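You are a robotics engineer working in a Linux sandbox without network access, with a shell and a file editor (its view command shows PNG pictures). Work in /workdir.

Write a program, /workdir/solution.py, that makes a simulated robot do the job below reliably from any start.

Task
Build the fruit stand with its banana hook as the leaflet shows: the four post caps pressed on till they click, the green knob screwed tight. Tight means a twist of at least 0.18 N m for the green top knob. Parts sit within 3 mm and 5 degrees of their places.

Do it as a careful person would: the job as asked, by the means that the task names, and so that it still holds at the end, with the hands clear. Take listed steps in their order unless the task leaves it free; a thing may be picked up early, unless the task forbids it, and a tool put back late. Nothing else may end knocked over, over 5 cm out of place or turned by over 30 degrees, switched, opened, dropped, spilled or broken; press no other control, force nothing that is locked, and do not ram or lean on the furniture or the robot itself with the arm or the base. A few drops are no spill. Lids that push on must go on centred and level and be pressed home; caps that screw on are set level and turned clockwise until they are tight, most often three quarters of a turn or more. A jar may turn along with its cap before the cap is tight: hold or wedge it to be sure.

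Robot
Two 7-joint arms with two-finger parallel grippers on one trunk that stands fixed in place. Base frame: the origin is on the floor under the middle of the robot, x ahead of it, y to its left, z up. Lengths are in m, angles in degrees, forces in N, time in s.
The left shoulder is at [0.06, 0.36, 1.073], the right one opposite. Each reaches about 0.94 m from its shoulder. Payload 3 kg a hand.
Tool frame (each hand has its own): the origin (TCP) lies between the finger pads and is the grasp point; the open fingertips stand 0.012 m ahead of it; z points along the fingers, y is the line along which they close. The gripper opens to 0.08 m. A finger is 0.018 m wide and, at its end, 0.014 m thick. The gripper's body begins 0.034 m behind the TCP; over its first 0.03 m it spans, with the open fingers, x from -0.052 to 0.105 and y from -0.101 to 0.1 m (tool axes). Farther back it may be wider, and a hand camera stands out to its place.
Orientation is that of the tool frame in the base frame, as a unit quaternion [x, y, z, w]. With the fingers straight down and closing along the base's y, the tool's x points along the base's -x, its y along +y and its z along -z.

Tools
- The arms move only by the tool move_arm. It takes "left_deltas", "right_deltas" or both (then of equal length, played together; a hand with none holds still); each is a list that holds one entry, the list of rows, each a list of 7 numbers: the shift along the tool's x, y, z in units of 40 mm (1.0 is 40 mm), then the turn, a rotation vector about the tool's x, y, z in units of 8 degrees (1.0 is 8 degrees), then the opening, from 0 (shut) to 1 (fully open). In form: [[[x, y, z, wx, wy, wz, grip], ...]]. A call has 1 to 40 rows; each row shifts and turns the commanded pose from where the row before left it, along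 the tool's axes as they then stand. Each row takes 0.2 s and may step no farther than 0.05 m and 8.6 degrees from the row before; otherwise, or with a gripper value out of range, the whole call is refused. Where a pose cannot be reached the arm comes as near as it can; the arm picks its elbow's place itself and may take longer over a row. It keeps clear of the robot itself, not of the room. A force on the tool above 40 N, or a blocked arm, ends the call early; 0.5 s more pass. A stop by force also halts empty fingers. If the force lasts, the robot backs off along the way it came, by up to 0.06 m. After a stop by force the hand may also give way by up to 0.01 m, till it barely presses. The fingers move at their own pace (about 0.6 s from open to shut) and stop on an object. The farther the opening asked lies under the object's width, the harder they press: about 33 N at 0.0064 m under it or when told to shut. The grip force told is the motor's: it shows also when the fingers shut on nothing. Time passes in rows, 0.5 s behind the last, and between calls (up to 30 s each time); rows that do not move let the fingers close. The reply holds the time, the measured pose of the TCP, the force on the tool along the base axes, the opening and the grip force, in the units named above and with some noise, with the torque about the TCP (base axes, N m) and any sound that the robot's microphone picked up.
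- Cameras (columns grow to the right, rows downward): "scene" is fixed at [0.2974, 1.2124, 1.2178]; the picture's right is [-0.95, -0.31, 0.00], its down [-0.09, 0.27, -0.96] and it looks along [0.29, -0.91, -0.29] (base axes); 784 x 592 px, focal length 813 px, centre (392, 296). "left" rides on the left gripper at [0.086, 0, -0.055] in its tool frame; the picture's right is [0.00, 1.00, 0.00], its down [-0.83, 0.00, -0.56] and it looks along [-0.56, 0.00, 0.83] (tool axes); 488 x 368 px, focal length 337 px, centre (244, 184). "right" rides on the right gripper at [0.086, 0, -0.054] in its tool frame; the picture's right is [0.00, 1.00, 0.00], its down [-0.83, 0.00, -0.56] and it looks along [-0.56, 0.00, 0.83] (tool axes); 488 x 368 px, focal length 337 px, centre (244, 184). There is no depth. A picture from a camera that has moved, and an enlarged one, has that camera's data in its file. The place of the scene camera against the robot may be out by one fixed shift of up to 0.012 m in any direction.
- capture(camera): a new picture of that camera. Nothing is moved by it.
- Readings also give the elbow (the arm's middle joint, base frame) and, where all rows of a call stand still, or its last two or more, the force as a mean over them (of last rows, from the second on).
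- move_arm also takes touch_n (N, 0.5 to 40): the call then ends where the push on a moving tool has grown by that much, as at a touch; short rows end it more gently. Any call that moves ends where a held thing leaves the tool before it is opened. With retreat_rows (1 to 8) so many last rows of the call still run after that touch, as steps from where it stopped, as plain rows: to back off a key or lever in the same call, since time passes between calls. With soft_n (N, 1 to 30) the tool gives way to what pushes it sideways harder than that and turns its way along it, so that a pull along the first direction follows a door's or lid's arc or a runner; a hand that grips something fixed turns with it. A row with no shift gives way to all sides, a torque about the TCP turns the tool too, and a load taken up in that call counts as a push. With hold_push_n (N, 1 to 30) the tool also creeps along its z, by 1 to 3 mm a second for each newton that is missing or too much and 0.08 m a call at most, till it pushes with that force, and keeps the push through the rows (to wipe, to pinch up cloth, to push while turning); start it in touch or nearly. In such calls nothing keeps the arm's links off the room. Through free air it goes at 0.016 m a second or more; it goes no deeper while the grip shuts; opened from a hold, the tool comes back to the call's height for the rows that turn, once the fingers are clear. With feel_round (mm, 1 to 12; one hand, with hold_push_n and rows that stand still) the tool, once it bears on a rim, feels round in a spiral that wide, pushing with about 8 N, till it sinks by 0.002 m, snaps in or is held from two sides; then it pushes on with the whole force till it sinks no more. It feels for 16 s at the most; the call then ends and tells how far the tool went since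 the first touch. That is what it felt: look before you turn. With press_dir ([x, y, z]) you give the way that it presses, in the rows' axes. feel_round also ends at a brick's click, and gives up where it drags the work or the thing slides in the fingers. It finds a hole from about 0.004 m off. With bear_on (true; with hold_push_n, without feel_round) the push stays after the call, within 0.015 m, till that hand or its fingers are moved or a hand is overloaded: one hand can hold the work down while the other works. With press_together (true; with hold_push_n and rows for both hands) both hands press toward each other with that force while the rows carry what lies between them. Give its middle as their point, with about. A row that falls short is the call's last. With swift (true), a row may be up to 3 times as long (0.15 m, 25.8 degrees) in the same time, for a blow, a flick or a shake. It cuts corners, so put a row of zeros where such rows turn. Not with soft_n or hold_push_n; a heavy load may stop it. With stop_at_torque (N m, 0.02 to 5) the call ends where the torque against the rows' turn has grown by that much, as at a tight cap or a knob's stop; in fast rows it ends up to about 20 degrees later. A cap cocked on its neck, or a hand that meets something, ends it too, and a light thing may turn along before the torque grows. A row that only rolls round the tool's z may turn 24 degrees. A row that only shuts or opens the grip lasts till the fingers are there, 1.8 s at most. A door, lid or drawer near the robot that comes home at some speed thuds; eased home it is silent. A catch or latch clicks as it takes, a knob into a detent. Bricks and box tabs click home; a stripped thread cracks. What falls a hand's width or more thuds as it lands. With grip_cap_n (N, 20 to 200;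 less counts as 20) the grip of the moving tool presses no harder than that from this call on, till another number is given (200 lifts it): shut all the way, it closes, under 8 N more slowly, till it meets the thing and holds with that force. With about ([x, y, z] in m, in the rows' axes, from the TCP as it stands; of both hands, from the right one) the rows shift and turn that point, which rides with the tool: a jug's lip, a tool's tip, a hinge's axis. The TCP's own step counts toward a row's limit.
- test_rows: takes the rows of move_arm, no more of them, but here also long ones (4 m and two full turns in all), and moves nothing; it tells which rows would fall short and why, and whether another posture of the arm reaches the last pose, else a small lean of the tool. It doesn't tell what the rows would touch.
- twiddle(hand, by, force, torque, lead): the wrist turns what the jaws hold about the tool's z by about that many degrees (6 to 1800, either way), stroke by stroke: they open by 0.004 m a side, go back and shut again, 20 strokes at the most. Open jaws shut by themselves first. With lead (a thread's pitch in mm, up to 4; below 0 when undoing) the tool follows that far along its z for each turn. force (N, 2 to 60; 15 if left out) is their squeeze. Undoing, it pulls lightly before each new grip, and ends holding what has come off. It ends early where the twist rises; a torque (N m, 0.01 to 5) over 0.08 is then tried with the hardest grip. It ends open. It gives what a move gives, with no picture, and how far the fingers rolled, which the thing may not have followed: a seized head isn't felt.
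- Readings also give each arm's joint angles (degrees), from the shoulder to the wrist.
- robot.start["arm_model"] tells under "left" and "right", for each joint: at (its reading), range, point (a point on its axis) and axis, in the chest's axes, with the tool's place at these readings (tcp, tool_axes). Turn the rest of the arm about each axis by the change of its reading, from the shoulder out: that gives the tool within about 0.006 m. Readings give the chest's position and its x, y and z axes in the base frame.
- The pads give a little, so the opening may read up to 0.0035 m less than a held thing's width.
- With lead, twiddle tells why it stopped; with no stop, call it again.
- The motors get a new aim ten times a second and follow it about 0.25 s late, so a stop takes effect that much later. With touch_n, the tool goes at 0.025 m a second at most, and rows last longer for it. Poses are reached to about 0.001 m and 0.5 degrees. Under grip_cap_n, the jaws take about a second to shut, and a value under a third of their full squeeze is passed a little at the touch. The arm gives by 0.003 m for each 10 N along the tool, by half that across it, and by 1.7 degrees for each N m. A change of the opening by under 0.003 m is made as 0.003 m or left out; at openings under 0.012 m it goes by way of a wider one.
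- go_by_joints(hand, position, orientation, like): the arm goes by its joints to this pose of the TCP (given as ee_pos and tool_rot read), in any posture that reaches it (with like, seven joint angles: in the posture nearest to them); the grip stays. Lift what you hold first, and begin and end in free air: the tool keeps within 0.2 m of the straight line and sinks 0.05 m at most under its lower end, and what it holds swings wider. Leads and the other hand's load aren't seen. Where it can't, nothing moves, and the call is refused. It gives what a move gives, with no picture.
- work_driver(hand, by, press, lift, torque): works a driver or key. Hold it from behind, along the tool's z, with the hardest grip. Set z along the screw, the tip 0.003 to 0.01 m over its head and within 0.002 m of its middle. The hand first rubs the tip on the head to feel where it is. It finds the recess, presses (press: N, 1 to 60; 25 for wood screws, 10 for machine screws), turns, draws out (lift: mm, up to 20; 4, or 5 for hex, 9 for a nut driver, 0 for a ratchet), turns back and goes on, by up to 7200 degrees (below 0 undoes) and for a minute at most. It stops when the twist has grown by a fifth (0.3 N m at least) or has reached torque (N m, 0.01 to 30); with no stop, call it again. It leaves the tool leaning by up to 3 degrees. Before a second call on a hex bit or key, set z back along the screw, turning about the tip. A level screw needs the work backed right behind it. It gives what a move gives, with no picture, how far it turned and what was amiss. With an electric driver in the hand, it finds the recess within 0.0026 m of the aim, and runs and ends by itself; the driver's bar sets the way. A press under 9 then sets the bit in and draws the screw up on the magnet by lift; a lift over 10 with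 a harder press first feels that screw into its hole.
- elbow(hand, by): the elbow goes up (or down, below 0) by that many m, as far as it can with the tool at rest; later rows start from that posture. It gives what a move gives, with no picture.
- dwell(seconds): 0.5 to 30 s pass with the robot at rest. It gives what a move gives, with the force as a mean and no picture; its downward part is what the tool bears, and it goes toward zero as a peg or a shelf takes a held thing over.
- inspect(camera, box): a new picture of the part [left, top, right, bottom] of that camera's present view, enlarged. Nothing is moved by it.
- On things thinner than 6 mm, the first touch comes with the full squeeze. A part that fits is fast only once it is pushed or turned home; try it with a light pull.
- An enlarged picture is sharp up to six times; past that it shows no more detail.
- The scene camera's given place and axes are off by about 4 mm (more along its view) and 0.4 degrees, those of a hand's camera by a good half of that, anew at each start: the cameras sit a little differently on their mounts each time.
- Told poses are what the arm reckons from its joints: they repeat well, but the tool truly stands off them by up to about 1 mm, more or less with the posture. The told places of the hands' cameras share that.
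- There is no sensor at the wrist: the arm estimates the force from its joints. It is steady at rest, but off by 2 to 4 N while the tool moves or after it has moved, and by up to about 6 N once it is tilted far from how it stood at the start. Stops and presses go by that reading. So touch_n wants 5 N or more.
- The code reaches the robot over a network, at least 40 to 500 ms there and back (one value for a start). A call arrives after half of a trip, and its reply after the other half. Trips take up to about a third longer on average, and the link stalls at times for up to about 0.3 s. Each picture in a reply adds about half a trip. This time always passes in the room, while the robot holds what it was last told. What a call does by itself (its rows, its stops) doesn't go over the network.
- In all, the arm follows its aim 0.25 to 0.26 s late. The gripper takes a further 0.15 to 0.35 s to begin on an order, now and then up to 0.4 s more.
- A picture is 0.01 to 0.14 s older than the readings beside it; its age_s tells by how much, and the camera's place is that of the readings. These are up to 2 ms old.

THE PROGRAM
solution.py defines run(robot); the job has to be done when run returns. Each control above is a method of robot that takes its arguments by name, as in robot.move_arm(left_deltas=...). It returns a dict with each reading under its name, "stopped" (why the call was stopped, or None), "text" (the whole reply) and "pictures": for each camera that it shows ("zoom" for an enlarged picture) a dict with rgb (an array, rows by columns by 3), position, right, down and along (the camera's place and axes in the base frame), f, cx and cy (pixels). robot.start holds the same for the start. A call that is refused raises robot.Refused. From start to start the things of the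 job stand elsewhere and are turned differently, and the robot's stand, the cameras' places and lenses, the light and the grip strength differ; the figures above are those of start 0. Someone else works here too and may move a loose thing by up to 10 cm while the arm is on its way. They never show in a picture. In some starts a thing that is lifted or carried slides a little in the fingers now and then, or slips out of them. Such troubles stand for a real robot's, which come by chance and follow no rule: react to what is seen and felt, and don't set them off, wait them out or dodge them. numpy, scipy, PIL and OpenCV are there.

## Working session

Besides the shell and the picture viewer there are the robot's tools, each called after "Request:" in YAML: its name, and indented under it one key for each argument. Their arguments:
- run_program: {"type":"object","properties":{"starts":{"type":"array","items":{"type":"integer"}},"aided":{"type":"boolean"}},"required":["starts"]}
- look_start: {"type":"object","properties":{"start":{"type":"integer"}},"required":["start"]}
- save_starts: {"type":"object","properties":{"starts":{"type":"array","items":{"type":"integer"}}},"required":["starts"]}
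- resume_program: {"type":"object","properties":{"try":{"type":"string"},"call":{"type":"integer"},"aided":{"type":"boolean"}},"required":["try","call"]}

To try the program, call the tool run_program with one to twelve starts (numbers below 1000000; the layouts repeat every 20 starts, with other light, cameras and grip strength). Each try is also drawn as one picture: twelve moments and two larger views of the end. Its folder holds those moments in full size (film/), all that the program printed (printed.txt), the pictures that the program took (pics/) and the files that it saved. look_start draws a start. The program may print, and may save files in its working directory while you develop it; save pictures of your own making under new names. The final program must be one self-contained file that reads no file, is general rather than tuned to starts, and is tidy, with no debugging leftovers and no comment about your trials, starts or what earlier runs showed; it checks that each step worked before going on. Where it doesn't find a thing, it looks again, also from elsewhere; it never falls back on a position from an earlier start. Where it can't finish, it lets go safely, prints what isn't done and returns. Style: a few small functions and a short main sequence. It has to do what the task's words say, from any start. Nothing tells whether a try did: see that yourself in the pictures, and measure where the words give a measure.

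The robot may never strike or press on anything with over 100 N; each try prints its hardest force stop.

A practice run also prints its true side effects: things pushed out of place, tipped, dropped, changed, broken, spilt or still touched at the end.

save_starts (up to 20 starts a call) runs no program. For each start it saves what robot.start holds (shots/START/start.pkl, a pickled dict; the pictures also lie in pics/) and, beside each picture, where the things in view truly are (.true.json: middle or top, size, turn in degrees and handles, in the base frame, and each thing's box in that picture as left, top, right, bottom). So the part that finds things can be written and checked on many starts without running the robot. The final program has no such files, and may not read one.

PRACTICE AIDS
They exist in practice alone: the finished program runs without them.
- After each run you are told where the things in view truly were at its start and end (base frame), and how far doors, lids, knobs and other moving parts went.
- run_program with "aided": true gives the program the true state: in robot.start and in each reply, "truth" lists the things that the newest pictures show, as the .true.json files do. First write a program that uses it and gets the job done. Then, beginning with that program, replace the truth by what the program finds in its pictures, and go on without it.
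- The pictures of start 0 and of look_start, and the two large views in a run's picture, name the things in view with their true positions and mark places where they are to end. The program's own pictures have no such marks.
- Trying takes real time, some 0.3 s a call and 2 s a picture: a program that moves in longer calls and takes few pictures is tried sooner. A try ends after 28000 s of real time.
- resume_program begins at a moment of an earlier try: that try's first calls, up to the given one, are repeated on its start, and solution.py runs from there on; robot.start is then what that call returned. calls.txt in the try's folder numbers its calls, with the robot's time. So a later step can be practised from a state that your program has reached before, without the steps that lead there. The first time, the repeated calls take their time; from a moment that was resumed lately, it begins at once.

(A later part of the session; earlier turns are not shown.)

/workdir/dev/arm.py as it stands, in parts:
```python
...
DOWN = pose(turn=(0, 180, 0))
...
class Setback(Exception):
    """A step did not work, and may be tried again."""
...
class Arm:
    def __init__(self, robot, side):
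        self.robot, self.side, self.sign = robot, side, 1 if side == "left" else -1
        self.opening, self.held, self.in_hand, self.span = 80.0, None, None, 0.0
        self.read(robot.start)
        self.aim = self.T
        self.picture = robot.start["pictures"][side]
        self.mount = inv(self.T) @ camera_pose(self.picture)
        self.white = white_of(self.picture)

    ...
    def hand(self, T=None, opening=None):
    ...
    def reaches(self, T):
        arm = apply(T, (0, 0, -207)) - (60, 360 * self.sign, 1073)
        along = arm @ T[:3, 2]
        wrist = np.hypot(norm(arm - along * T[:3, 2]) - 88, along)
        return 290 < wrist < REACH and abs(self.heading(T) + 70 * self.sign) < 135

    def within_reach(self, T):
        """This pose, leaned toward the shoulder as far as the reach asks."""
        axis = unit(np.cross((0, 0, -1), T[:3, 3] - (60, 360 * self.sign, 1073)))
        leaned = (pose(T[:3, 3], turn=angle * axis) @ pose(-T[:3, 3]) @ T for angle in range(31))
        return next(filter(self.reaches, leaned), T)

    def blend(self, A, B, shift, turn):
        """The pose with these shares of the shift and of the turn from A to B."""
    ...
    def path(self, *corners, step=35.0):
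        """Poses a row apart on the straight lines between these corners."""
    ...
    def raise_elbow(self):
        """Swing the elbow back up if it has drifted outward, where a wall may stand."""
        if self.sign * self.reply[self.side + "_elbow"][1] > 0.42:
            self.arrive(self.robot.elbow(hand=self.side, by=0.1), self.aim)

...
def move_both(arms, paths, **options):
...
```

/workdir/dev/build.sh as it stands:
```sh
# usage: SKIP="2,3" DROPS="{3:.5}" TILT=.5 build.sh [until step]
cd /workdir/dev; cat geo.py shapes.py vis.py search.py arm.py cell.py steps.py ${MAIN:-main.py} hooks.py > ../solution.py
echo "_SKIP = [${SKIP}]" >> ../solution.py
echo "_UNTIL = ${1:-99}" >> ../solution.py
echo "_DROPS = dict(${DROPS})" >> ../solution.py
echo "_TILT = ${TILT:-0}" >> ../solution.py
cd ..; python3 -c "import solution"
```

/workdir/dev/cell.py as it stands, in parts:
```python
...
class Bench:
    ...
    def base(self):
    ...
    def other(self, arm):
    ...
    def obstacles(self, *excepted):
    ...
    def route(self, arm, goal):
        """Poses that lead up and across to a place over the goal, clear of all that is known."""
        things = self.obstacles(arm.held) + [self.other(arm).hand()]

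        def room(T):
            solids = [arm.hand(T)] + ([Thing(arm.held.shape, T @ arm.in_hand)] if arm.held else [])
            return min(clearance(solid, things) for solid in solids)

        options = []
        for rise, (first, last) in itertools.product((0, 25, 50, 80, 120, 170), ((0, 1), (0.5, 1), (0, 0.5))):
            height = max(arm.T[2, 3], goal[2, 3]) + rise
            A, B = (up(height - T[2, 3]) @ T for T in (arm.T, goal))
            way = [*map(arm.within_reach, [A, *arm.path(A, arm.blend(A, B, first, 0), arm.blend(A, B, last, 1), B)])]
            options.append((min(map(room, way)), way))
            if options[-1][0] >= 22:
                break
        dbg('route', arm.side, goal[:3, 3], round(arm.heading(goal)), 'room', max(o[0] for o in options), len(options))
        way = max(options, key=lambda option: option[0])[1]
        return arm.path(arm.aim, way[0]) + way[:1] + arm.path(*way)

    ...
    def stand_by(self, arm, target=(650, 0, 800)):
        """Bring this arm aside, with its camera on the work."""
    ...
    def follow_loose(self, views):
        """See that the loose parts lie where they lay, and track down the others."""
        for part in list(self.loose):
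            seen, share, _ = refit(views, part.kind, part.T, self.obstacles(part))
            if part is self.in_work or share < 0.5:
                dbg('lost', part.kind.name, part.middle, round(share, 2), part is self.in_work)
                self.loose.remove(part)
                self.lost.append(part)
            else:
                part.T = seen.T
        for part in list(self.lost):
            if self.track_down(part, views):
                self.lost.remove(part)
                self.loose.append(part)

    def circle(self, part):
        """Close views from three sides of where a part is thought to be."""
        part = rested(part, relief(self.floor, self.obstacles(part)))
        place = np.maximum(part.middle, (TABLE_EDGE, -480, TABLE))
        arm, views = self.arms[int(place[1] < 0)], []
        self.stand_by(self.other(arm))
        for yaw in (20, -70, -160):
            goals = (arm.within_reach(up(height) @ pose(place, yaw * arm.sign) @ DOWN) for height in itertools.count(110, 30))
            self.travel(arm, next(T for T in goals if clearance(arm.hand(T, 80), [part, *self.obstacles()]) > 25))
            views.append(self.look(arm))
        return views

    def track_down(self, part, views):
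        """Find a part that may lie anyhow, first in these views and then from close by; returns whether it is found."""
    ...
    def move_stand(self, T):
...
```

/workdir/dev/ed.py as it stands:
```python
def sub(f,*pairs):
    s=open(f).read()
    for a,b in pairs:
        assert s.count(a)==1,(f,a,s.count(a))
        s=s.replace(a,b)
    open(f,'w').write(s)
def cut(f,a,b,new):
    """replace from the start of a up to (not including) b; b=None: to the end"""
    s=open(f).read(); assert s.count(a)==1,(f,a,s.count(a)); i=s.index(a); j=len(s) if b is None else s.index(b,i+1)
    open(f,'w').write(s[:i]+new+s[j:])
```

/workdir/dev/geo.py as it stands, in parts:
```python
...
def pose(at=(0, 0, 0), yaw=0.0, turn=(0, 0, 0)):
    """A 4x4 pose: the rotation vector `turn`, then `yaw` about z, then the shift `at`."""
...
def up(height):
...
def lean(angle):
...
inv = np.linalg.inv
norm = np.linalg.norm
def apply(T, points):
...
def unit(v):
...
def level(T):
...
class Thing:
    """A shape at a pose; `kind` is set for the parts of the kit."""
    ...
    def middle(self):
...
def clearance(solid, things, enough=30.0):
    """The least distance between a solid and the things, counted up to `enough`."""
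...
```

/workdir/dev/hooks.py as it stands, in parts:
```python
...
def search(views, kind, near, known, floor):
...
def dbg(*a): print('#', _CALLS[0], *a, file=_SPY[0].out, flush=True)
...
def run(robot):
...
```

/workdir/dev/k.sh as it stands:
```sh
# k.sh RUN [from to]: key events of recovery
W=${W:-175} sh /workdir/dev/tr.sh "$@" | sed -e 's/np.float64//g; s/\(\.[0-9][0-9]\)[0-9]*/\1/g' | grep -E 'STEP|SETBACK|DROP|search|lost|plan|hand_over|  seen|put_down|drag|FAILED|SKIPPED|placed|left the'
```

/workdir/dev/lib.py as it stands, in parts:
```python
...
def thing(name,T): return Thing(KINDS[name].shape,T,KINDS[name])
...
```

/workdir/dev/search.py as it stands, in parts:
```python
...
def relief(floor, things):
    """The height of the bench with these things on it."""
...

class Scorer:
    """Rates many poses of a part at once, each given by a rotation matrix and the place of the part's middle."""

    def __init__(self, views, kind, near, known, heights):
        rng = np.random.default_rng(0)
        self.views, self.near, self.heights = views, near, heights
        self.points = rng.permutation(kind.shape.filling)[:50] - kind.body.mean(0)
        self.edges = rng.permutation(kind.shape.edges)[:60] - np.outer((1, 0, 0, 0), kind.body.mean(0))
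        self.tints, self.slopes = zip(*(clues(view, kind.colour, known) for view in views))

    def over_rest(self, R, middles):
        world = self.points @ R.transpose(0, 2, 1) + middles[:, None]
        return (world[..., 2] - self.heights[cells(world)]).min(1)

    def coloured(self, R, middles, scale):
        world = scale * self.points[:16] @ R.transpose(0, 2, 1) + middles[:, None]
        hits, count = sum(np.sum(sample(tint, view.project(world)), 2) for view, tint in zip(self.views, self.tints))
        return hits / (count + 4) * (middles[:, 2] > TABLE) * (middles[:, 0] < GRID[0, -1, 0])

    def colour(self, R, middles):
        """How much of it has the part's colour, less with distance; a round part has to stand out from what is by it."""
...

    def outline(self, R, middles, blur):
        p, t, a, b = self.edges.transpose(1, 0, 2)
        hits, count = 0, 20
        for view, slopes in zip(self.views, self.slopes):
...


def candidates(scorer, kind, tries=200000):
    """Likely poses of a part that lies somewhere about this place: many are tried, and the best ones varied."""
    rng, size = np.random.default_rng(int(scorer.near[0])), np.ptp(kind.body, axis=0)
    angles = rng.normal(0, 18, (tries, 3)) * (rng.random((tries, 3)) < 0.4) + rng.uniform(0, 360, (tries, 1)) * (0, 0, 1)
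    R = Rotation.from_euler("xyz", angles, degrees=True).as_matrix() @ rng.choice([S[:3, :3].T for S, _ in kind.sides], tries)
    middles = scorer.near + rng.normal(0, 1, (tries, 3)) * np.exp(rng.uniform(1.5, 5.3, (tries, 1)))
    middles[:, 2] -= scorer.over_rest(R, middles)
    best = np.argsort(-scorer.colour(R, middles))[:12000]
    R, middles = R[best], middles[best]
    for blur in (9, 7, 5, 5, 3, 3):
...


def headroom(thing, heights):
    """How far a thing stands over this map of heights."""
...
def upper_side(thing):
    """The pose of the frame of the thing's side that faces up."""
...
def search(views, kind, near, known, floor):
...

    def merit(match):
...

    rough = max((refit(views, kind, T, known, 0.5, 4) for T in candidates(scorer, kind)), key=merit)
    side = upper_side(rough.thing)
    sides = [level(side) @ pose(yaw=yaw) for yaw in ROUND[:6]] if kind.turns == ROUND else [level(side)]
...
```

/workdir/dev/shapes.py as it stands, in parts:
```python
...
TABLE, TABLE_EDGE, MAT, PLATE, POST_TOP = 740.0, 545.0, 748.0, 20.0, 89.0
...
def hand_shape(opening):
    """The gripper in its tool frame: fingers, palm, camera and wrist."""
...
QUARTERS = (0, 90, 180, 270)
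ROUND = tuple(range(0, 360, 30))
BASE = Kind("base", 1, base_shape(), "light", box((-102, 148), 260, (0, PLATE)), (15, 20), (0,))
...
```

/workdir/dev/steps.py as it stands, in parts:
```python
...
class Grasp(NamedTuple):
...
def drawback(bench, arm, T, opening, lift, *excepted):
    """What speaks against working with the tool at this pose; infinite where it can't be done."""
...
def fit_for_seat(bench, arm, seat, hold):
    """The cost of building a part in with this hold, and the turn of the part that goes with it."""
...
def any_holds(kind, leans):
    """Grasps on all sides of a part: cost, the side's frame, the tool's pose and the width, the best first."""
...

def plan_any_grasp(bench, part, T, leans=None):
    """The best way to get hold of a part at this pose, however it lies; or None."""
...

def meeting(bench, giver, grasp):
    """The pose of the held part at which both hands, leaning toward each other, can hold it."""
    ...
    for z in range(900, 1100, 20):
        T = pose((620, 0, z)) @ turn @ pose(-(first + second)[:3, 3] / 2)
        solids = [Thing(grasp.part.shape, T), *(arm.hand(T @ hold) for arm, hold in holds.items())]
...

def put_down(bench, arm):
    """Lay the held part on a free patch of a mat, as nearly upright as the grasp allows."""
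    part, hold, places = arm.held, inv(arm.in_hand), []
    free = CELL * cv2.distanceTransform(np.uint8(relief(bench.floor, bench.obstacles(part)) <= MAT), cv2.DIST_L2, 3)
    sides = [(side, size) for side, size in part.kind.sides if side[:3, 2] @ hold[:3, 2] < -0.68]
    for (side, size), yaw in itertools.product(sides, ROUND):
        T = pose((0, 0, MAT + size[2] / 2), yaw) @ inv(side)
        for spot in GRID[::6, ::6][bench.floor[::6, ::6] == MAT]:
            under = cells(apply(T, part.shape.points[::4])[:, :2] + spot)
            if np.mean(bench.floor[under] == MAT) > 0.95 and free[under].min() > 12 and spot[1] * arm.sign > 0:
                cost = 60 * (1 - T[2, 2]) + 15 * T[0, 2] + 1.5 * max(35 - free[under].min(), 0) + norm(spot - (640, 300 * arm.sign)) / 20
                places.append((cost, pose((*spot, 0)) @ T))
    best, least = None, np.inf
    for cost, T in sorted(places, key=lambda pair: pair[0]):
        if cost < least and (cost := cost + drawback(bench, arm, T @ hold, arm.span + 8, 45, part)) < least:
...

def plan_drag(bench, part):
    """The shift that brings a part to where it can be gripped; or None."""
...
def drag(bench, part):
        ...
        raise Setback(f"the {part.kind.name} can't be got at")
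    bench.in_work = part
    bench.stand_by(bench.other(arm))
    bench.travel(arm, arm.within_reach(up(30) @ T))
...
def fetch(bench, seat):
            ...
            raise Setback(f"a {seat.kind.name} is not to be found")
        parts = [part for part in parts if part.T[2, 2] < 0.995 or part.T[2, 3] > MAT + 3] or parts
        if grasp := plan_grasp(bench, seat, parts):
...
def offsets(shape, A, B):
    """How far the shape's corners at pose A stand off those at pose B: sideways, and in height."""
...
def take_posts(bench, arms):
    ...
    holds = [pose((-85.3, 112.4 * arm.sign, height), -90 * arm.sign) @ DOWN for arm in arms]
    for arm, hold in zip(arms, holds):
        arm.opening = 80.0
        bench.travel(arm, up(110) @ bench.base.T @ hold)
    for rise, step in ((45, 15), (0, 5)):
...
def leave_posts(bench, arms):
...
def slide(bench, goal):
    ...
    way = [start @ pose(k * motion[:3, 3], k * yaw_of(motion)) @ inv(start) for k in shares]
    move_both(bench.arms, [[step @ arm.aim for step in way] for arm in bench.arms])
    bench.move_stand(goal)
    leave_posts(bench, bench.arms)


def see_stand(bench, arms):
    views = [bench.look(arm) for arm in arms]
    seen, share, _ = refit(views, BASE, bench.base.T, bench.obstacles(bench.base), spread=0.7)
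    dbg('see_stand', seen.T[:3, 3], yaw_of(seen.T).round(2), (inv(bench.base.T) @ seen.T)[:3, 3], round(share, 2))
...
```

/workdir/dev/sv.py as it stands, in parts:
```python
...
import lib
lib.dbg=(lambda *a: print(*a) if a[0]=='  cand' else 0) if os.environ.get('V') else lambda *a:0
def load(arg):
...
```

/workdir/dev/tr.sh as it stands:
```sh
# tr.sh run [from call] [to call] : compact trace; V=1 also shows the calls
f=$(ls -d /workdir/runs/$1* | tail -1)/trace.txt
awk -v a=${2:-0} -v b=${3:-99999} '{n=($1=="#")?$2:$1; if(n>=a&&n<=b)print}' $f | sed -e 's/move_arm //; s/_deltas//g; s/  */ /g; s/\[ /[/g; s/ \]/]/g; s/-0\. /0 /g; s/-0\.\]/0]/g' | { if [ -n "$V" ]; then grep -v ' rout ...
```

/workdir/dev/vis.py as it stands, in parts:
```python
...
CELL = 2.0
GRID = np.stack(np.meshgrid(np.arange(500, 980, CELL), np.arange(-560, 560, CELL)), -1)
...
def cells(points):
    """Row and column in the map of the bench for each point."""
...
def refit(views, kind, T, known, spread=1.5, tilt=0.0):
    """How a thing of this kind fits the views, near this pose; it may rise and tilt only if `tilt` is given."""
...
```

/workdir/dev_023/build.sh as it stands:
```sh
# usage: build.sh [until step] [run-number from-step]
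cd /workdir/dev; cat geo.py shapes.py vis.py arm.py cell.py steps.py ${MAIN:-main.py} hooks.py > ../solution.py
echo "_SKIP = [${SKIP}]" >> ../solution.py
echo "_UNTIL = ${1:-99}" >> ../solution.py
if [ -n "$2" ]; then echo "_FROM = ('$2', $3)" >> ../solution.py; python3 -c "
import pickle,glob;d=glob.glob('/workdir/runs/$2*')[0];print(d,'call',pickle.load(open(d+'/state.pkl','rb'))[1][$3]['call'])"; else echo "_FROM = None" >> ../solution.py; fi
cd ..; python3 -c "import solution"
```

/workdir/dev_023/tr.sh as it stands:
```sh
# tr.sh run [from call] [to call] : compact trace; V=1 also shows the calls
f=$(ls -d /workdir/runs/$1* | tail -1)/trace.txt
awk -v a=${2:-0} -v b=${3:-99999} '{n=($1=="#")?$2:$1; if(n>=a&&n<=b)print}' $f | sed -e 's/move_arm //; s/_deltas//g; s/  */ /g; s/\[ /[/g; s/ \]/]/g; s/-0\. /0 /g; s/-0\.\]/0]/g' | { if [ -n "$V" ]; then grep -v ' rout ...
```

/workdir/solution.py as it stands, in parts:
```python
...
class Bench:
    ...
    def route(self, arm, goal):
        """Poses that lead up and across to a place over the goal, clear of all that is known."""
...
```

```bash
cd /workdir; for s in 104 106 129 100 101; do grep -E '^[0-9]+ \w+ right' runs/024_start$s/trace.txt | sed -e 's/^\([0-9]*\).* E \[\([^]]*\)\] J \(\[[^]]*\]\).*/\2 \1 \3/' | sort -t, -k2 -g | head -2; done; for s in 100 101; do echo == $s; sh dev/k.sh 024_start$s | grep -v -E 'search [a-bd-z][a-z ]*near|STEP|placed' | head -60; done
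```

```text
0.3349, -0.509, 1.1661 154 [-43.2, 69.1, 74.9, 107.7, -35.6, 36.0, -145.6]
0.1639, -0.477, 1.36 402 [-80.0, 24.2, 87.3, 118.7, -7.0, 60.2, -86.7]
0.3291, -0.5061, 1.186 190 [-43.5, 65.3, 75.7, 108.8, -30.2, 35.7, -147.5]
0.352, -0.485, 1.1489 178 [-37.5, 71.8, 72.9, 104.8, -38.6, 33.4, -142.9]
0.3211, -0.4479, 1.2491 513 [-31.3, 46.6, 46.9, 97.8, -41.1, 54.4, -128.2]
0.3211, -0.4479, 1.2491 514 [-31.3, 46.6, 46.8, 97.8, -41.0, 54.4, -128.0]
0.2991, -0.39, 1.293 203 [-10.7, 33.1, 10.5, 72.6, -6.7, 74.9, -90.3]
0.299, -0.3899, 1.294 202 [-10.7, 33.0, 10.6, 72.7, -6.7, 75.0, -90.7]
0.3031, -0.4511, 1.271 479 [-34.1, 41.9, 47.5, 70.4, -30.4, 80.2, -79.6]
0.3031, -0.4511, 1.271 480 [-34.0, 41.9, 47.4, 70.4, -30.4, 80.1, -79.3]
== 100
# 47 plan bearer right [715.32 -206.73 748.] hold [0. 0. 20.] [0. 0. -1.] cant 0.0 head 1.0 cost 22.2
# 57 TEST DROP bearer [714.48 -206.7 855.9]
# 59 SETBACK the right arm stopped on its way: test drop
# 85 lost bearer [714.58 -206.48 856.3] 0.29 True
# 94 search close bearer near [715. -207. 758.] -> [714.64 -206.51 758.5] [-1. -0.03 0.] [0. 0. 1.] 0.9
# 96 plan bearer right [714.64 -206.51 748.] hold [0. 0. 20.] [0 0. -1.] cant 0.0 head 1.0 cost 21.9
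# 123 plan bearer right [714. -161.19 748.] hold [0. 0. 20.] [0. 0. -1.] cant 0.0 head 2.0 cost 22.8
# 171 plan slat left [580.03 324.68 748.] hold [34. 0 16.38] [0.26 0 -0.97] cant 0.0 head -90.0 cost 17.0
# 181 TEST DROP slat [627.5 163.22 856.76]
# 183 SETBACK the left arm stopped on its way: test drop
# 209 lost slat [627.45 163.19 856.96] 0.19 True
# 218 search close slat near [645. 162. 767.] -> [644.87 161.34 766.34] [-0.06 -0.99 0.1] [-1. 0.06 -0.01] 0.77
# 218 plan slat left [651.86 160.94 766.41] hold [-36. 2. 7.] [0. -1. 0.] cant 0.0 head -93.0 cost 6.9
# 227 hand_over slat left hold [36. 0 9.] [0 0. -1.] from [-36. 2. 7.] 7.2
# 262 plan slat left [623.92 324.99 748.] hold [34. 0 16.38] [0.26 0 -0.97] cant 0.0 head -90.0 cost 17.0
# 272 TEST DROP slat [593.79 161.52 856.56]
# 274 SETBACK the left arm stopped on its way: test drop
# 301 lost slat [593.39 161.52 856.86] 0.16 True
# 310 search close slat near [559. 172. 747.] -> [559.98 172.04 747.] [1. -0.05 0.] [0 0. 1.] 0.91
# 312 plan slat left [667.76 324.32 748.] hold [34. 0 16.38] [0.26 0 -0.97] cant 0.0 head -90.0 cost 17.6
# 317 SETBACK the slat is not where it was
# 343 lost slat [667.73 325.78 755.] 0.0 True
# 352 search close slat near [611. 340. 755.] -> [611.46 339.73 755.] [-0.01 1. 0] [0 0. 1.] 0.77
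# 354 plan slat left [611.46 339.73 748.] hold [34. 0 16.38] [0.26 0 -0.97] cant 0.0 head -89.0 cost 15.0
# 382 plan end board right [835.35 -228.21 748.] hold [0. 0. 60.] [0. 0. -1.] cant 0.0 head 91.0 cost 11.9
# 392 TEST DROP end board [816.39 -201.36 912.6]
# 394 SETBACK the right arm stopped on its way: test drop
# 420 lost hook arm [733.75 -260.8 758.] 0.42 False
# 420 lost end board [816.77 -200.86 913.] 0.32 True
# 429 search close hook arm near [733. -261. 758.] -> [713.21 -261.54 758.63] [-1. -0.02 0.01] [0.01 0 1.] 0.11
# 438 search close hook arm near [734. -261. 758.] -> [731.28 -260.85 758.] [-1. -0.03 0.] [0. 0 1.] 0.39
# 447 search close end board near [782. -214. 766.] -> [781.87 -214.45 766.71] [-0.05 0.98 -0.18] [-1. -0.05 0.01] 0.84
# 447 plan end board right [815.83 -212.69 766.46] hold [-62.38 -8.89 34.] [0.26 0.97 0] cant 0.0 head 93.0 cost 40.6
# 456 hand_over end board right hold [36. 0 60.] [0 0. -1.] from [-62.38 -8.89 34.] 0.8
# 492 plan end board right [876.7 -226.93 748.] hold [-15. 0. 61.] [0.14 0. -0.99] cant 7.00 head 91.0 cost 42.2
== 101
# 47 plan bearer right [701.54 -210.51 748.] hold [0. 0. 20.] [0. 0. -1.] cant 0.0 head 2.0 cost 21.1
# 57 TEST DROP bearer [679.52 76.04 883.]
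# 59 SETBACK the right arm stopped on its way: test drop
# 85 lost bearer [679.56 75.88 883.1] 0.27 True
# 94 search close bearer near [681. 76. 764.] -> [680.11 76.56 764.5] [-1. 0. 0.] [0. 0. 1.] 0.8
# 94 plan bearer left [680.11 76.56 754.] hold [0. 0. 20.] [0 0. -1.] cant 0.0 head -0.0 cost 33.7
# 121 plan bearer right [700.79 -165.53 748.] hold [0. 0. 20.] [0. 0. -1.] cant 0.0 head 2.0 cost 21.1
# 132 TEST DROP bearer [680.2 -44. 795.5]
# 134 SETBACK the right arm stopped on its way: test drop
# 160 lost bearer [680.2 -44. 795.7] 0.3 True
# 169 search close bearer near [680. -43. 764.] -> [679.97 -44.57 764.5] [1. 0 0] [0. 0. 1.] 0.8
# 169 plan bearer right [679.97 -44.57 754.] hold [0. 0. 20.] [0. 0. -1.] cant 0.0 head -0.0 cost 33.8
# 217 plan slat left [578.16 318.05 748.] hold [34. 0 16.38] [0.26 0 -0.97] cant 0.0 head -92.0 cost 15.9
# 228 TEST DROP slat [675.44 1.71 832.4]
# 230 SETBACK the left arm stopped on its way: test drop
# 256 lost slat [675.29 1.67 831.25] 0.21 True
# 265 search close slat near [675. 3. 774.] -> [673.99 4.17 782.] [0.02 1. 0] [0. 0. 1.] 0.7
# 267 plan slat right [673.99 4.17 775.] hold [-34. 0. 16.38] [-0.26 0. -0.97] cant 0.0 head 89.0 cost 16.1
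# 294 plan slat left [621.88 317.12 748.] hold [34. 0 14.5] [0 0. -1.] cant 0.0 head -92.0 cost 14.7
# 304 TEST DROP slat [567.92 0.71 857.35]
# 306 SETBACK the left arm stopped on its way: test drop
# 333 lost slat [567.32 0.99 857.75] 0.22 True
# 342 search close slat near [566. 1. 775.] -> [567.45 0.25 774.3] [-0.01 -1. 0] [0 0 1.] 0.85
# 344 plan slat left [567.48 0.26 767.3] hold [-34. 0. 16.38] [-0.26 0. -0.97] cant 0.0 head -90.0 cost 15.8
# 371 plan end board right [822.6 -231.77 748.] hold [0. 0. 60.] [0. 0. -1.] cant 0.0 head 92.0 cost 11.0
# 381 TEST DROP end board [788.81 -176.05 913.5]
# 383 SETBACK the right arm stopped on its way: test drop
# 410 lost end board [788.76 -176.08 913.4] 0.23 True
# 419 search close end board near [788. -177. 782.] -> [787.97 -176.92 782.] [-0.23 -0.97 0.] [0 0. 1.] 0.86
# 421 plan end board right [787.97 -176.92 748.] hold [0. 0. 60.] [0 0. -1.] cant 0.0 head 77.0 cost 8.7
# 448 plan end board right [862.73 -231.3 748.] hold [0. 0. 60.] [0. 0. -1.] cant 4.0 head 92.0 cost 25.5
# 457 TEST DROP end board [863.16 -232.78 811.06]
# 459 SETBACK the end board is not in the right hand
# 487 lost end board [863.06 -232.48 811.16] 0.23 True
# 496 search close end board near [862. -231. 782.] -> [862.32 -230.53 782.] [0.03 -1. 0] [0 0 1.] 0.91
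# 498 plan end board right [862.32 -230.53 748.] hold [0. 0. 61.] [-0.14 0. -0.99] cant 3.00 head 92.0 cost 24.1
```

```bash
cd /workdir/dev; python3 - <<'EOF'
from ed import *
sub('arm.py',
('''        """Swing the elbow back up if it has drifted outward, where a wall may stand."""
        if self.sign * self.reply[self.side + "_elbow"][1] > 0.42:
''','''        """Swing the elbow back up if it has drifted sideways, toward a wall or the other arm."""
        elbow = 1000 * np.asarray(self.reply[self.side + "_elbow"]) - self.shoulder
        if self.sign * elbow[1] > 60 or abs(np.cross(unit(self.T[:3, 3] - self.shoulder), elbow)[2]) > 90:
'''),
("        self.opening, self.held,","        self.shoulder = np.array((60, 360 * self.sign, 1073))\n        self.opening, self.held,"),
("arm = apply(T, (0, 0, -207)) - (60, 360 * self.sign, 1073)","arm = apply(T, (0, 0, -207)) - self.shoulder"),
("T[:3, 3] - (60, 360 * self.sign, 1073)))","T[:3, 3] - self.shoulder))"),
('by=0.1)','by=0.15)'))
sub('cell.py',
('''        """Poses that lead up and across to a place over the goal, clear of all that is known."""''',
 '''        """Poses that lead up and across to a place over the goal, clear of all that is known.

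        A load is carried in a bow away from the table's edge."""'''),
('''            way = [*map(arm.within_reach, [A, *arm.path(A, arm.blend(A, B, first, 0), arm.blend(A, B, last, 1), B)])]
''','''            way = [A, *arm.path(A, arm.blend(A, B, first, 0), arm.blend(A, B, last, 1), B)]
            bows = np.sin(np.linspace(0, np.pi, len(way))) * bool(arm.held) * (norm((B - A)[:2, 3]) > 150)
            way = [arm.within_reach(pose((bow * max(TABLE_EDGE + 120 - T[0, 3], 0), 0, 0)) @ T) for T, bow in zip(way, bows)]
'''))
cut('cell.py','''        for part in list(self.loose):
            seen, share''','    def circle','''        for part in sorted(self.loose + self.lost, key=lambda part: part is not self.in_work):
            seen, share, _ = refit(views, part.kind, part.T, self.obstacles(part))
            self.loose, self.lost = ([other for other in parts if other is not part] for parts in (self.loose, self.lost))
            if part is not self.in_work and share > 0.5:
                part.T = seen.T
                self.loose.append(part)
            else:
                dbg('lost', part.kind.name, part.middle, round(share, 2), part is self.in_work)
                self.lost.append(part)
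                if self.track_down(part, views):
                    self.loose.append(self.lost.pop())

''')
cut('steps.py','def plan_any_grasp','def meeting','''def next_holds(kind, first):
    """The grasps by which the other hand can take over from this one, a quarter roll nearer to the part's top."""
    for cost, _, hold, width in any_holds(kind, (0,)):
        if abs(hold[:3, 1] @ first[:3, 1]) < 0.1 and -hold[2, 2] > -first[2, 2] + 0.5:
            if clearance(Thing(hand_shape(round(min(width + 20, 80))), hold), [Thing(hand_shape(40), first)], 10) > 6:
                yield cost, hold, width


def dead_end(kind, hold):
    """The cost of a grasp that is neither on the part's top nor leads there."""
    return 0 if kind.axial or hold[2, 2] < -0.7 or any(next_holds(kind, hold)) else 80


def plan_any_grasp(bench, part, T, leans=None):
    """The best way to get hold of a part at this pose, however it lies; or None."""
    best, least = None, 260.0
    leans = leans or ((0, 25, -25, 45, -45) if part.kind.axial else (0, 15, -15, 30, -30))
    for (cost, side, hold, width), arm in itertools.product(any_holds(part.kind, leans), bench.arms):
        if cost < least and (T @ side)[2, 2] > 0.7:
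            cost += 20 * abs((T @ hold)[2, 1]) + norm(T[:2, 3] - (0, 300 * arm.sign)) / 100
            cost += drawback(bench, arm, T @ hold, width + 8, 45, part)
            if cost < least and (cost := cost + dead_end(part.kind, hold)) < least:
                best, least = Grasp(cost, arm, part, hold, width), cost
    return best


def plan_hand_over(bench, giver, seat):
    """The other hand's grasp on the held part; or None."""
    part, taker = giver.held, bench.other(giver)
    grasps = (Grasp(cost + min(fit_for_seat(bench, taker, seat, hold)[0], 60) + dead_end(part.kind, hold), taker, part, hold, width)
              for cost, hold, width in next_holds(part.kind, inv(giver.in_hand)))
    return min(grasps, key=lambda grasp: grasp.cost, default=None)


''')
sub('steps.py',("pose((620, 0, z)) @ turn","pose((630, 60, z)) @ turn"))
cut('steps.py','def put_down','    best, least = None, np.inf','''def put_down(bench, arm):
    """Lay the held part on a free patch of the bench, as nearly upright as the grasp allows."""
    part, hold, places = arm.held, inv(arm.in_hand), []
    bare = (relief(bench.floor, bench.obstacles(part)) <= bench.floor) & (bench.floor > 0)
    free = CELL * cv2.distanceTransform(np.uint8(bare), cv2.DIST_L2, 3)
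    spots = np.dstack([GRID, bench.floor])[::6, ::6].reshape(-1, 3)
    sides = [(side, size) for side, size in part.kind.sides if side[:3, 2] @ hold[:3, 2] < -0.68]
    for (side, size), yaw in itertools.product(sides, ROUND):
        T = pose((0, 0, size[2] / 2), yaw) @ inv(side)
        under = cells(apply(T, part.shape.points[::4]) + spots[:, None])
        margin, even = free[under].min(1), np.all(bench.floor[under] == spots[:, 2:], 1)
        costs = 60 * (1 - T[2, 2]) + 15 * T[0, 2] + 1.5 * np.maximum(35 - margin, 0) + norm(spots - (660, 300 * arm.sign, MAT), axis=1) / 20
        places += [(costs[k], pose(spots[k]) @ T) for k in np.flatnonzero(even & (margin > 12) & (costs < 150))]
''')
cut('steps.py','def plan_drag','    bench.in_work = part\n    bench.stand_by','''def drag_shifts(bench, part):
    """The shifts that bring a part to where it can be gripped, the best first."""
    heights, options = relief(bench.floor, bench.obstacles(part)), []
    for yaw in range(0, 360, 45):
        way = (level(upper_side(part)) @ pose(yaw=yaw))[:3, 0]
        for length in range(5, 125, 5):
            moved = Thing(part.shape, pose(length * way) @ part.T, part.kind)
            if headroom(moved, heights) < min(headroom(part, heights), 0) - 2.5 or moved.middle[0] < TABLE_EDGE + 30:
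                break
            if length in (15, 30, 55, 85, 120) and (grasp := plan_any_grasp(bench, part, moved.T, (0, 30, -30))):
                options.append((grasp.cost + length / 4, length * way))
    return [shift for _, shift in sorted(options, key=lambda pair: pair[0])]


def plan_drag(bench, part):
    """A shift for the part, and an arm and a pose of its shut fingers on the part's top that leave room for it."""
    side, size = max(((part.T @ S, size) for S, size in part.kind.sides), key=lambda pair: pair[0][2, 2])
    things, arms = bench.obstacles(part), sorted(bench.arms, key=lambda arm: norm(arm.shoulder - part.middle))
    for shift in drag_shifts(bench, part):
        for x, angle, arm, yaw in itertools.product((0, 0.2, -0.2, 0.35, -0.35), (0, 25, -25), arms, QUARTERS):
            T = level(side @ pose((x * size[0], 0, size[2] / 2))) @ pose(yaw=yaw) @ DOWN @ lean(angle) @ up(-14 - abs(angle) / 6)
            way = [pose(k * shift) @ T for k in np.linspace(0, 1, 9)]
            if all(arm.reaches(P) and clearance(arm.hand(up(-2) @ P, 0), things, 5) > 4 for P in way):
                return shift, arm, T
    raise Setback(f"the {part.kind.name} can't be got at")


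def drag(bench, part):
    """Move a part that the fingers can't get round, with the fingertips pressed on its top."""
    shift, arm, T = plan_drag(bench, part)
    dbg('drag', part.kind.name, arm.side, part.middle, 'by', shift, 'at', T[:3, 3], T[:3, 2])
''')
sub('steps.py',("part.T[2, 2] < 0.995 or part.T[2, 3] > MAT + 3]","part.T[2, 2] < 0.995 or abs(part.T[2, 3] - MAT) > 3]"),
('''    for arm, hold in zip(arms, holds):
        arm.opening = 80.0
        bench.travel''','''    bench.stand_by(arms[1])
    for arm, hold in zip(arms, holds):
        arm.opening = 80.0
        bench.travel'''),
('''    move_both(bench.arms, [[step @ arm.aim for step in way] for arm in bench.arms])
    bench.move_stand(goal)
    leave_posts(bench, bench.arms)
''','''    move_both(bench.arms, [[step @ arm.aim for step in way] for arm in bench.arms])
    left, right = (arm.T[:2, 3] for arm in bench.arms)
    yaw = np.degrees(np.arctan2(*((left - right) * (-1, 1))))
    bench.move_stand(pose((*(left + right) / 2, TABLE), yaw) @ pose((85.3, 0, 0)))
    leave_posts(bench, bench.arms)
    if offsets(BASE.shape, bench.base.T, goal)[0] > 5:
        raise Setback("the stand did not slide all the way")
'''))
EOF
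grep -h see_stand ../runs/023*/trace.txt | awk 'NR%3==0' | cut -c1-90 | head -40; cat > /tmp/p.py <<'EOF'
from sv import *
import cProfile,pstats
r,s,vs,kind,known,floor=load('024_start106:406')
cProfile.run('search(vs,kind,s["near"],known,floor)','/tmp/prof'); pstats.Stats('/tmp/prof').sort_stats('cumtime').print_stats(14)
EOF
python3 - < /tmp/p.py | tail -20 | cut -c1-130
```

```text
# 45 see_stand [679.91  15.24 740.  ] 0.04 [-0.09  0.24  0.  ] 0.9
# 123 see_stand [621.53   0.62 740.  ] 0.07 [0.53 0.62 0.  ] 0.86
# 633 see_stand [711.94  18.91 740.  ] -0.19 [-0.26 -0.99 -0.  ] 0.88
# 45 see_stand [680.68  14.41 740.  ] 0.11 [ 0.68 -0.59 -0.  ] 0.88
# 120 see_stand [620.94  -0.19 740.  ] 0.08 [-0.06 -0.19 -0.  ] 0.87
# 604 see_stand [720.66  23.8  740.  ] 1.4 [-1.92 -0.13 -0.  ] 0.89
# 45 see_stand [681.11  16.02 740.  ] 0.14 [ 1.11  1.02 -0.  ] 0.88
# 127 see_stand [621.18   2.2  740.  ] 0.03 [ 0.18  2.2  -0.  ] 0.84
# 609 see_stand [686.14  32.53 740.  ] 0.5 [-1.33 -0.23 -0.  ] 0.84
# 45 see_stand [679.58  15.07 740.  ] 0.29 [-0.42  0.07 -0.  ] 0.91
# 120 see_stand [621.19   0.19 740.  ] 0.03 [ 0.19  0.19 -0.  ] 0.85
# 683 see_stand [694.64  19.51 740.  ] -0.0 [-0.44 -1.02 -0.  ] 0.85
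# 45 see_stand [680.61  15.55 740.  ] 0.07 [0.61 0.55 0.  ] 0.91
# 120 see_stand [622.24  -0.2  740.  ] 0.1 [ 1.24 -0.2   0.  ] 0.92
# 753 see_stand [743.55  16.34 740.  ] 1.52 [-0.98  0.36 -0.  ] 0.86
# 45 see_stand [680.08  15.76 740.  ] 0.2 [ 0.08  0.76 -0.  ] 0.87
# 120 see_stand [620.94   0.92 740.  ] 0.43 [-0.06  0.92 -0.  ] 0.87
# 644 see_stand [728.02  12.19 740.  ] -2.78 [0.37 0.83 0.  ] 0.83
# 45 see_stand [680.08  15.   740.  ] 0.14 [ 0.08 -0.   -0.  ] 0.91
# 127 see_stand [621.1    0.98 740.  ] 0.02 [0.1  0.98 0.  ] 0.89
# 611 see_stand [692.85  15.32 740.  ] -0.43 [ 0.07 -0.55 -0.  ] 0.79
# 45 see_stand [679.83  15.88 740.  ] 0.35 [-0.17  0.88  0.  ] 0.89
# 120 see_stand [621.3    0.63 740.  ] 0.22 [0.3  0.63 0.  ] 0.89
# 708 see_stand [720.54  32.72 740.  ] 0.32 [-1.29 -0.96  0.  ] 0.84
# 45 see_stand [679.97  14.52 740.  ] -0.03 [-0.03 -0.48  0.  ] 0.87
# 120 see_stand [620.9    0.19 740.  ] 0.25 [-0.1   0.19  0.  ] 0.93
# 717 see_stand [700.78   8.99 740.  ] -1.01 [0.27 0.29 0.  ] 0.83
# 45 see_stand [680.42  15.35 740.  ] 0.25 [ 0.42  0.35 -0.  ] 0.92
# 130 see_stand [621.33   0.05 740.  ] 0.17 [ 0.33  0.05 -0.  ] 0.94
# 683 see_stand [710.98  18.43 740.  ] -0.3 [-0.88 -1.29 -0.  ] 0.83
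# 45 see_stand [679.68  16.42 740.  ] 0.49 [-0.32  1.42 -0.  ] 0.91
# 120 see_stand [620.43   0.37 740.  ] 0.09 [-0.57  0.37 -0.  ] 0.94
# 671 see_stand [724.98  34.2  740.  ] -0.4 [-0.91  0.17 -0.  ] 0.89
# 45 see_stand [679.01  15.35 740.  ] 0.18 [-0.99  0.35  0.  ] 0.89
# 120 see_stand [620.74   0.89 740.  ] 0.15 [-0.26  0.89  0.  ] 0.84
# 810 see_stand [763.65  13.48 740.  ] 1.69 [-0.62  1.54  0.  ] 0.75
   Ordered by: cumulative time
   List reduced from 320 to 14 due to restriction <14>

   ncalls  tottime  percall  cumtime  percall filename:lineno(function)
        1    0.000    0.000    9.489    9.489 {built-in method builtins.exec}
        1    0.000    0.000    9.489    9.489 <string>:1(<module>)
        1    0.000    0.000    9.489    9.489 /workdir/dev/search.py:133(search)
        1    0.320    0.320    4.113    4.113 /workdir/dev/search.py:96(candidates)
       26    0.002    0.000    3.011    0.116 /workdir/dev/vis.py:210(refit)
       70    0.172    0.002    2.995    0.043 /workdir/dev/vis.py:105(fit)
      664    0.018    0.000    2.403    0.004 /workdir/dev/vis.py:59(edges)
        1    0.000    0.000    2.340    2.340 /workdir/dev/search.py:63(__init__)
        5    0.001    0.000    2.337    0.467 /workdir/dev/search.py:68(<genexpr>)
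        4    0.047    0.012    2.336    0.584 /workdir/dev/search.py:31(clues)
      664    0.172    0.000    2.213    0.003 /workdir/dev/vis.py:46(shows)
        6    0.375    0.063    2.102    0.350 /workdir/dev/search.py:84(outline)
      144    0.111    0.001    1.871    0.013 /workdir/dev/search.py:44(<genexpr>)
   186621    1.463    0.000    1.463    0.000 {method 'reduce' of 'numpy.ufunc' objects}
```

```bash
cd /workdir/dev; python3 - <<'EOF'
from ed import *
sub('search.py',
("def candidates(scorer, kind, tries=200000):","def candidates(scorer, kind, spread, tries=200000):"),
("np.random.default_rng(int(scorer.near[0]))","np.random.default_rng(int(scorer.near[0] + spread[0]))"),
("np.exp(rng.uniform(1.5, 5.3, (tries, 1)))","np.exp(rng.uniform(*np.log(spread), (tries, 1)))"),
("    best = np.argsort(-scorer.colour(R, middles))[:12000]\n","    best = np.argsort(-scorer.colour(R, middles) * rng.uniform(0.7, 1, tries))[:30000]\n"),
("""    rough = max((refit(views, kind, T, known, 0.5, 4) for T in candidates(scorer, kind)), key=merit)
""","""    matches = []
    for spread in ((5, 200), (30, 90), (60, 150), (40, 120)):
        matches += [refit(views, kind, T, known, 0.5, 4) for T in candidates(scorer, kind, spread)]
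        rough = max(matches, key=merit)
        dbg('  round', spread, rough.thing.middle, round(rough.share, 2), round(merit(rough)))
        if rough.share > 0.55:
            break
"""))
sub('sv.py',("a[0]=='  cand'","a[0] in('  cand','  round')"))
EOF
time V=1 R=1 N=1 python3 sv.py 024_start106:406 024_start106:415 024_start106:440 024_start106:474 | cut -c1-150; sed -i 's/^\(np.set_print.*\)$/\1/' lib.py; /usr/bin/time -f %MKB env R=1 python3 sv.py 024_start106:507
```

```text
  round (5, 200) [599.53  33.6  782.2 ] 0.59 57
  cand 160 327 0.67 [599.35  33.8  782.19] [ 0.37 -0.93 -0.04] [-0.92 -0.38  0.11] -1.0
  cand 158 327 0.67 [599.35  33.8  782.19] [-0.37  0.93  0.04] [-0.92 -0.38  0.11] -1.0
  cand 81 154 0.58 [600.23  32.87 786.  ] [-0.38  0.93  0.  ] [-0.93 -0.38 -0.  ] -0.0
024_start106:406 end board near [694.  -5. 912.] -> [599.4  33.8 782.2] [ 0.37 -0.93 -0.04] [-0.92 -0.38  0.11] 0.67 9 s
  round (5, 200) [599.61  34.26 782.81] 0.67 150
  cand 153 297 0.67 [599.69  34.2  782.81] [ 0.37 -0.93 -0.05] [-0.92 -0.38  0.12] 0.0
  cand 151 299 0.67 [599.69  34.2  782.81] [-0.37  0.93  0.05] [-0.92 -0.38  0.12] 0.0
  cand 150 291 0.67 [599.61  34.26 782.81] [ 0.37 -0.93 -0.05] [-0.92 -0.38  0.12] 0.0
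024_start106:415 end board near [694.  -5. 912.] -> [599.7  34.2 782.8] [ 0.37 -0.93 -0.05] [-0.92 -0.38  0.12] 0.67 10 s
  round (5, 200) [599.56  33.45 781.16] 0.59 52
  cand 133 278 0.49 [599.37  33.63 781.62] [-0.37  0.93  0.04] [-0.92 -0.38  0.11] -1.7
  cand 130 278 0.49 [599.37  33.63 781.62] [ 0.37 -0.93 -0.04] [-0.92 -0.38  0.11] -1.7
  cand 80 150 0.54 [599.97  33.24 786.  ] [ 0.38 -0.93 -0.  ] [-0.93 -0.38 -0.  ] -0.0
024_start106:440 end board near [694.  -5. 912.] -> [599.4  33.6 781.6] [-0.37  0.93  0.04] [-0.92 -0.38  0.11] 0.49 9 s
  round (5, 200) [599.36  33.97 781.37] 0.76 149
  cand 149 314 0.76 [599.36  33.97 781.37] [-0.37  0.93  0.04] [-0.92 -0.38  0.12] -1.9
  cand 148 312 0.76 [599.33  33.97 781.31] [-0.37  0.93  0.04] [-0.92 -0.38  0.12] -2.0
  cand 145 312 0.76 [599.33  33.98 781.31] [ 0.37 -0.93 -0.04] [-0.92 -0.38  0.12] -2.0
024_start106:474 end board near [694.  -5. 912.] -> [599.4  34.  781.4] [-0.37  0.93  0.04] [-0.92 -0.38  0.12] 0.76 9 s
real	0m38.345s
user	0m35.667s
sys	0m2.864s
bash: /usr/bin/time: No such file or directory
```

```bash
cd /workdir/dev; python3 - <<'EOF'
from sv import *
import resource
r,s,vs,kind,known,floor=load('024_start106:406')
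print(resource.getrusage(0).ru_maxrss)
search(vs,kind,s["near"],known,floor); print(resource.getrusage(0).ru_maxrss)
EOF
cd ..; SKIP="3,4,5,6,7,8,9,10,11" DROPS="{12:.7,13:.6,14:.5,15:.5,16:.6,17:.5,18:.4,19:.4,20:.8,21:.7,22:.8}" TILT=0.3 sh dev/build.sh 22; grep -n "slide(bench, pose((680" solution.py
```

```text
114184
777060
1579:    slide(bench, pose((680, 15, TABLE)))
```

```bash
cd /workdir/dev; python3 - <<'EOF'
from ed import *
sub('search.py',
('''class Scorer:''','''def batched(method):
    """Rate a long list of poses piece by piece, to spare memory."""
    return lambda self, R, middles, *more: np.concatenate(
        [method(self, R[k:k + 6000], middles[k:k + 6000], *more) for k in range(0, len(R), 6000)])


class Scorer:'''),
("    def over_rest(","    @batched\n    def over_rest("),
("    def coloured(","    @batched\n    def coloured("),
("    def outline(self, R","    @batched\n    def outline(self, R"))
EOF
python3 - <<'EOF'
from sv import *
import resource
r,s,vs,kind,known,floor=load('024_start106:406')
print(search(vs,kind,s["near"],known,floor).thing.middle); print(resource.getrusage(0).ru_maxrss)
EOF
cd ..; SKIP="2,3,4,6,7,8,9,10,11,14,15,18,19" DROPS="{12:.8,13:.6,16:.8,17:.6,20:.8,21:.7,22:.8}" TILT=0.3 sh dev/build.sh 22
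```

```text
[599.35  33.8  782.19]
299952
```

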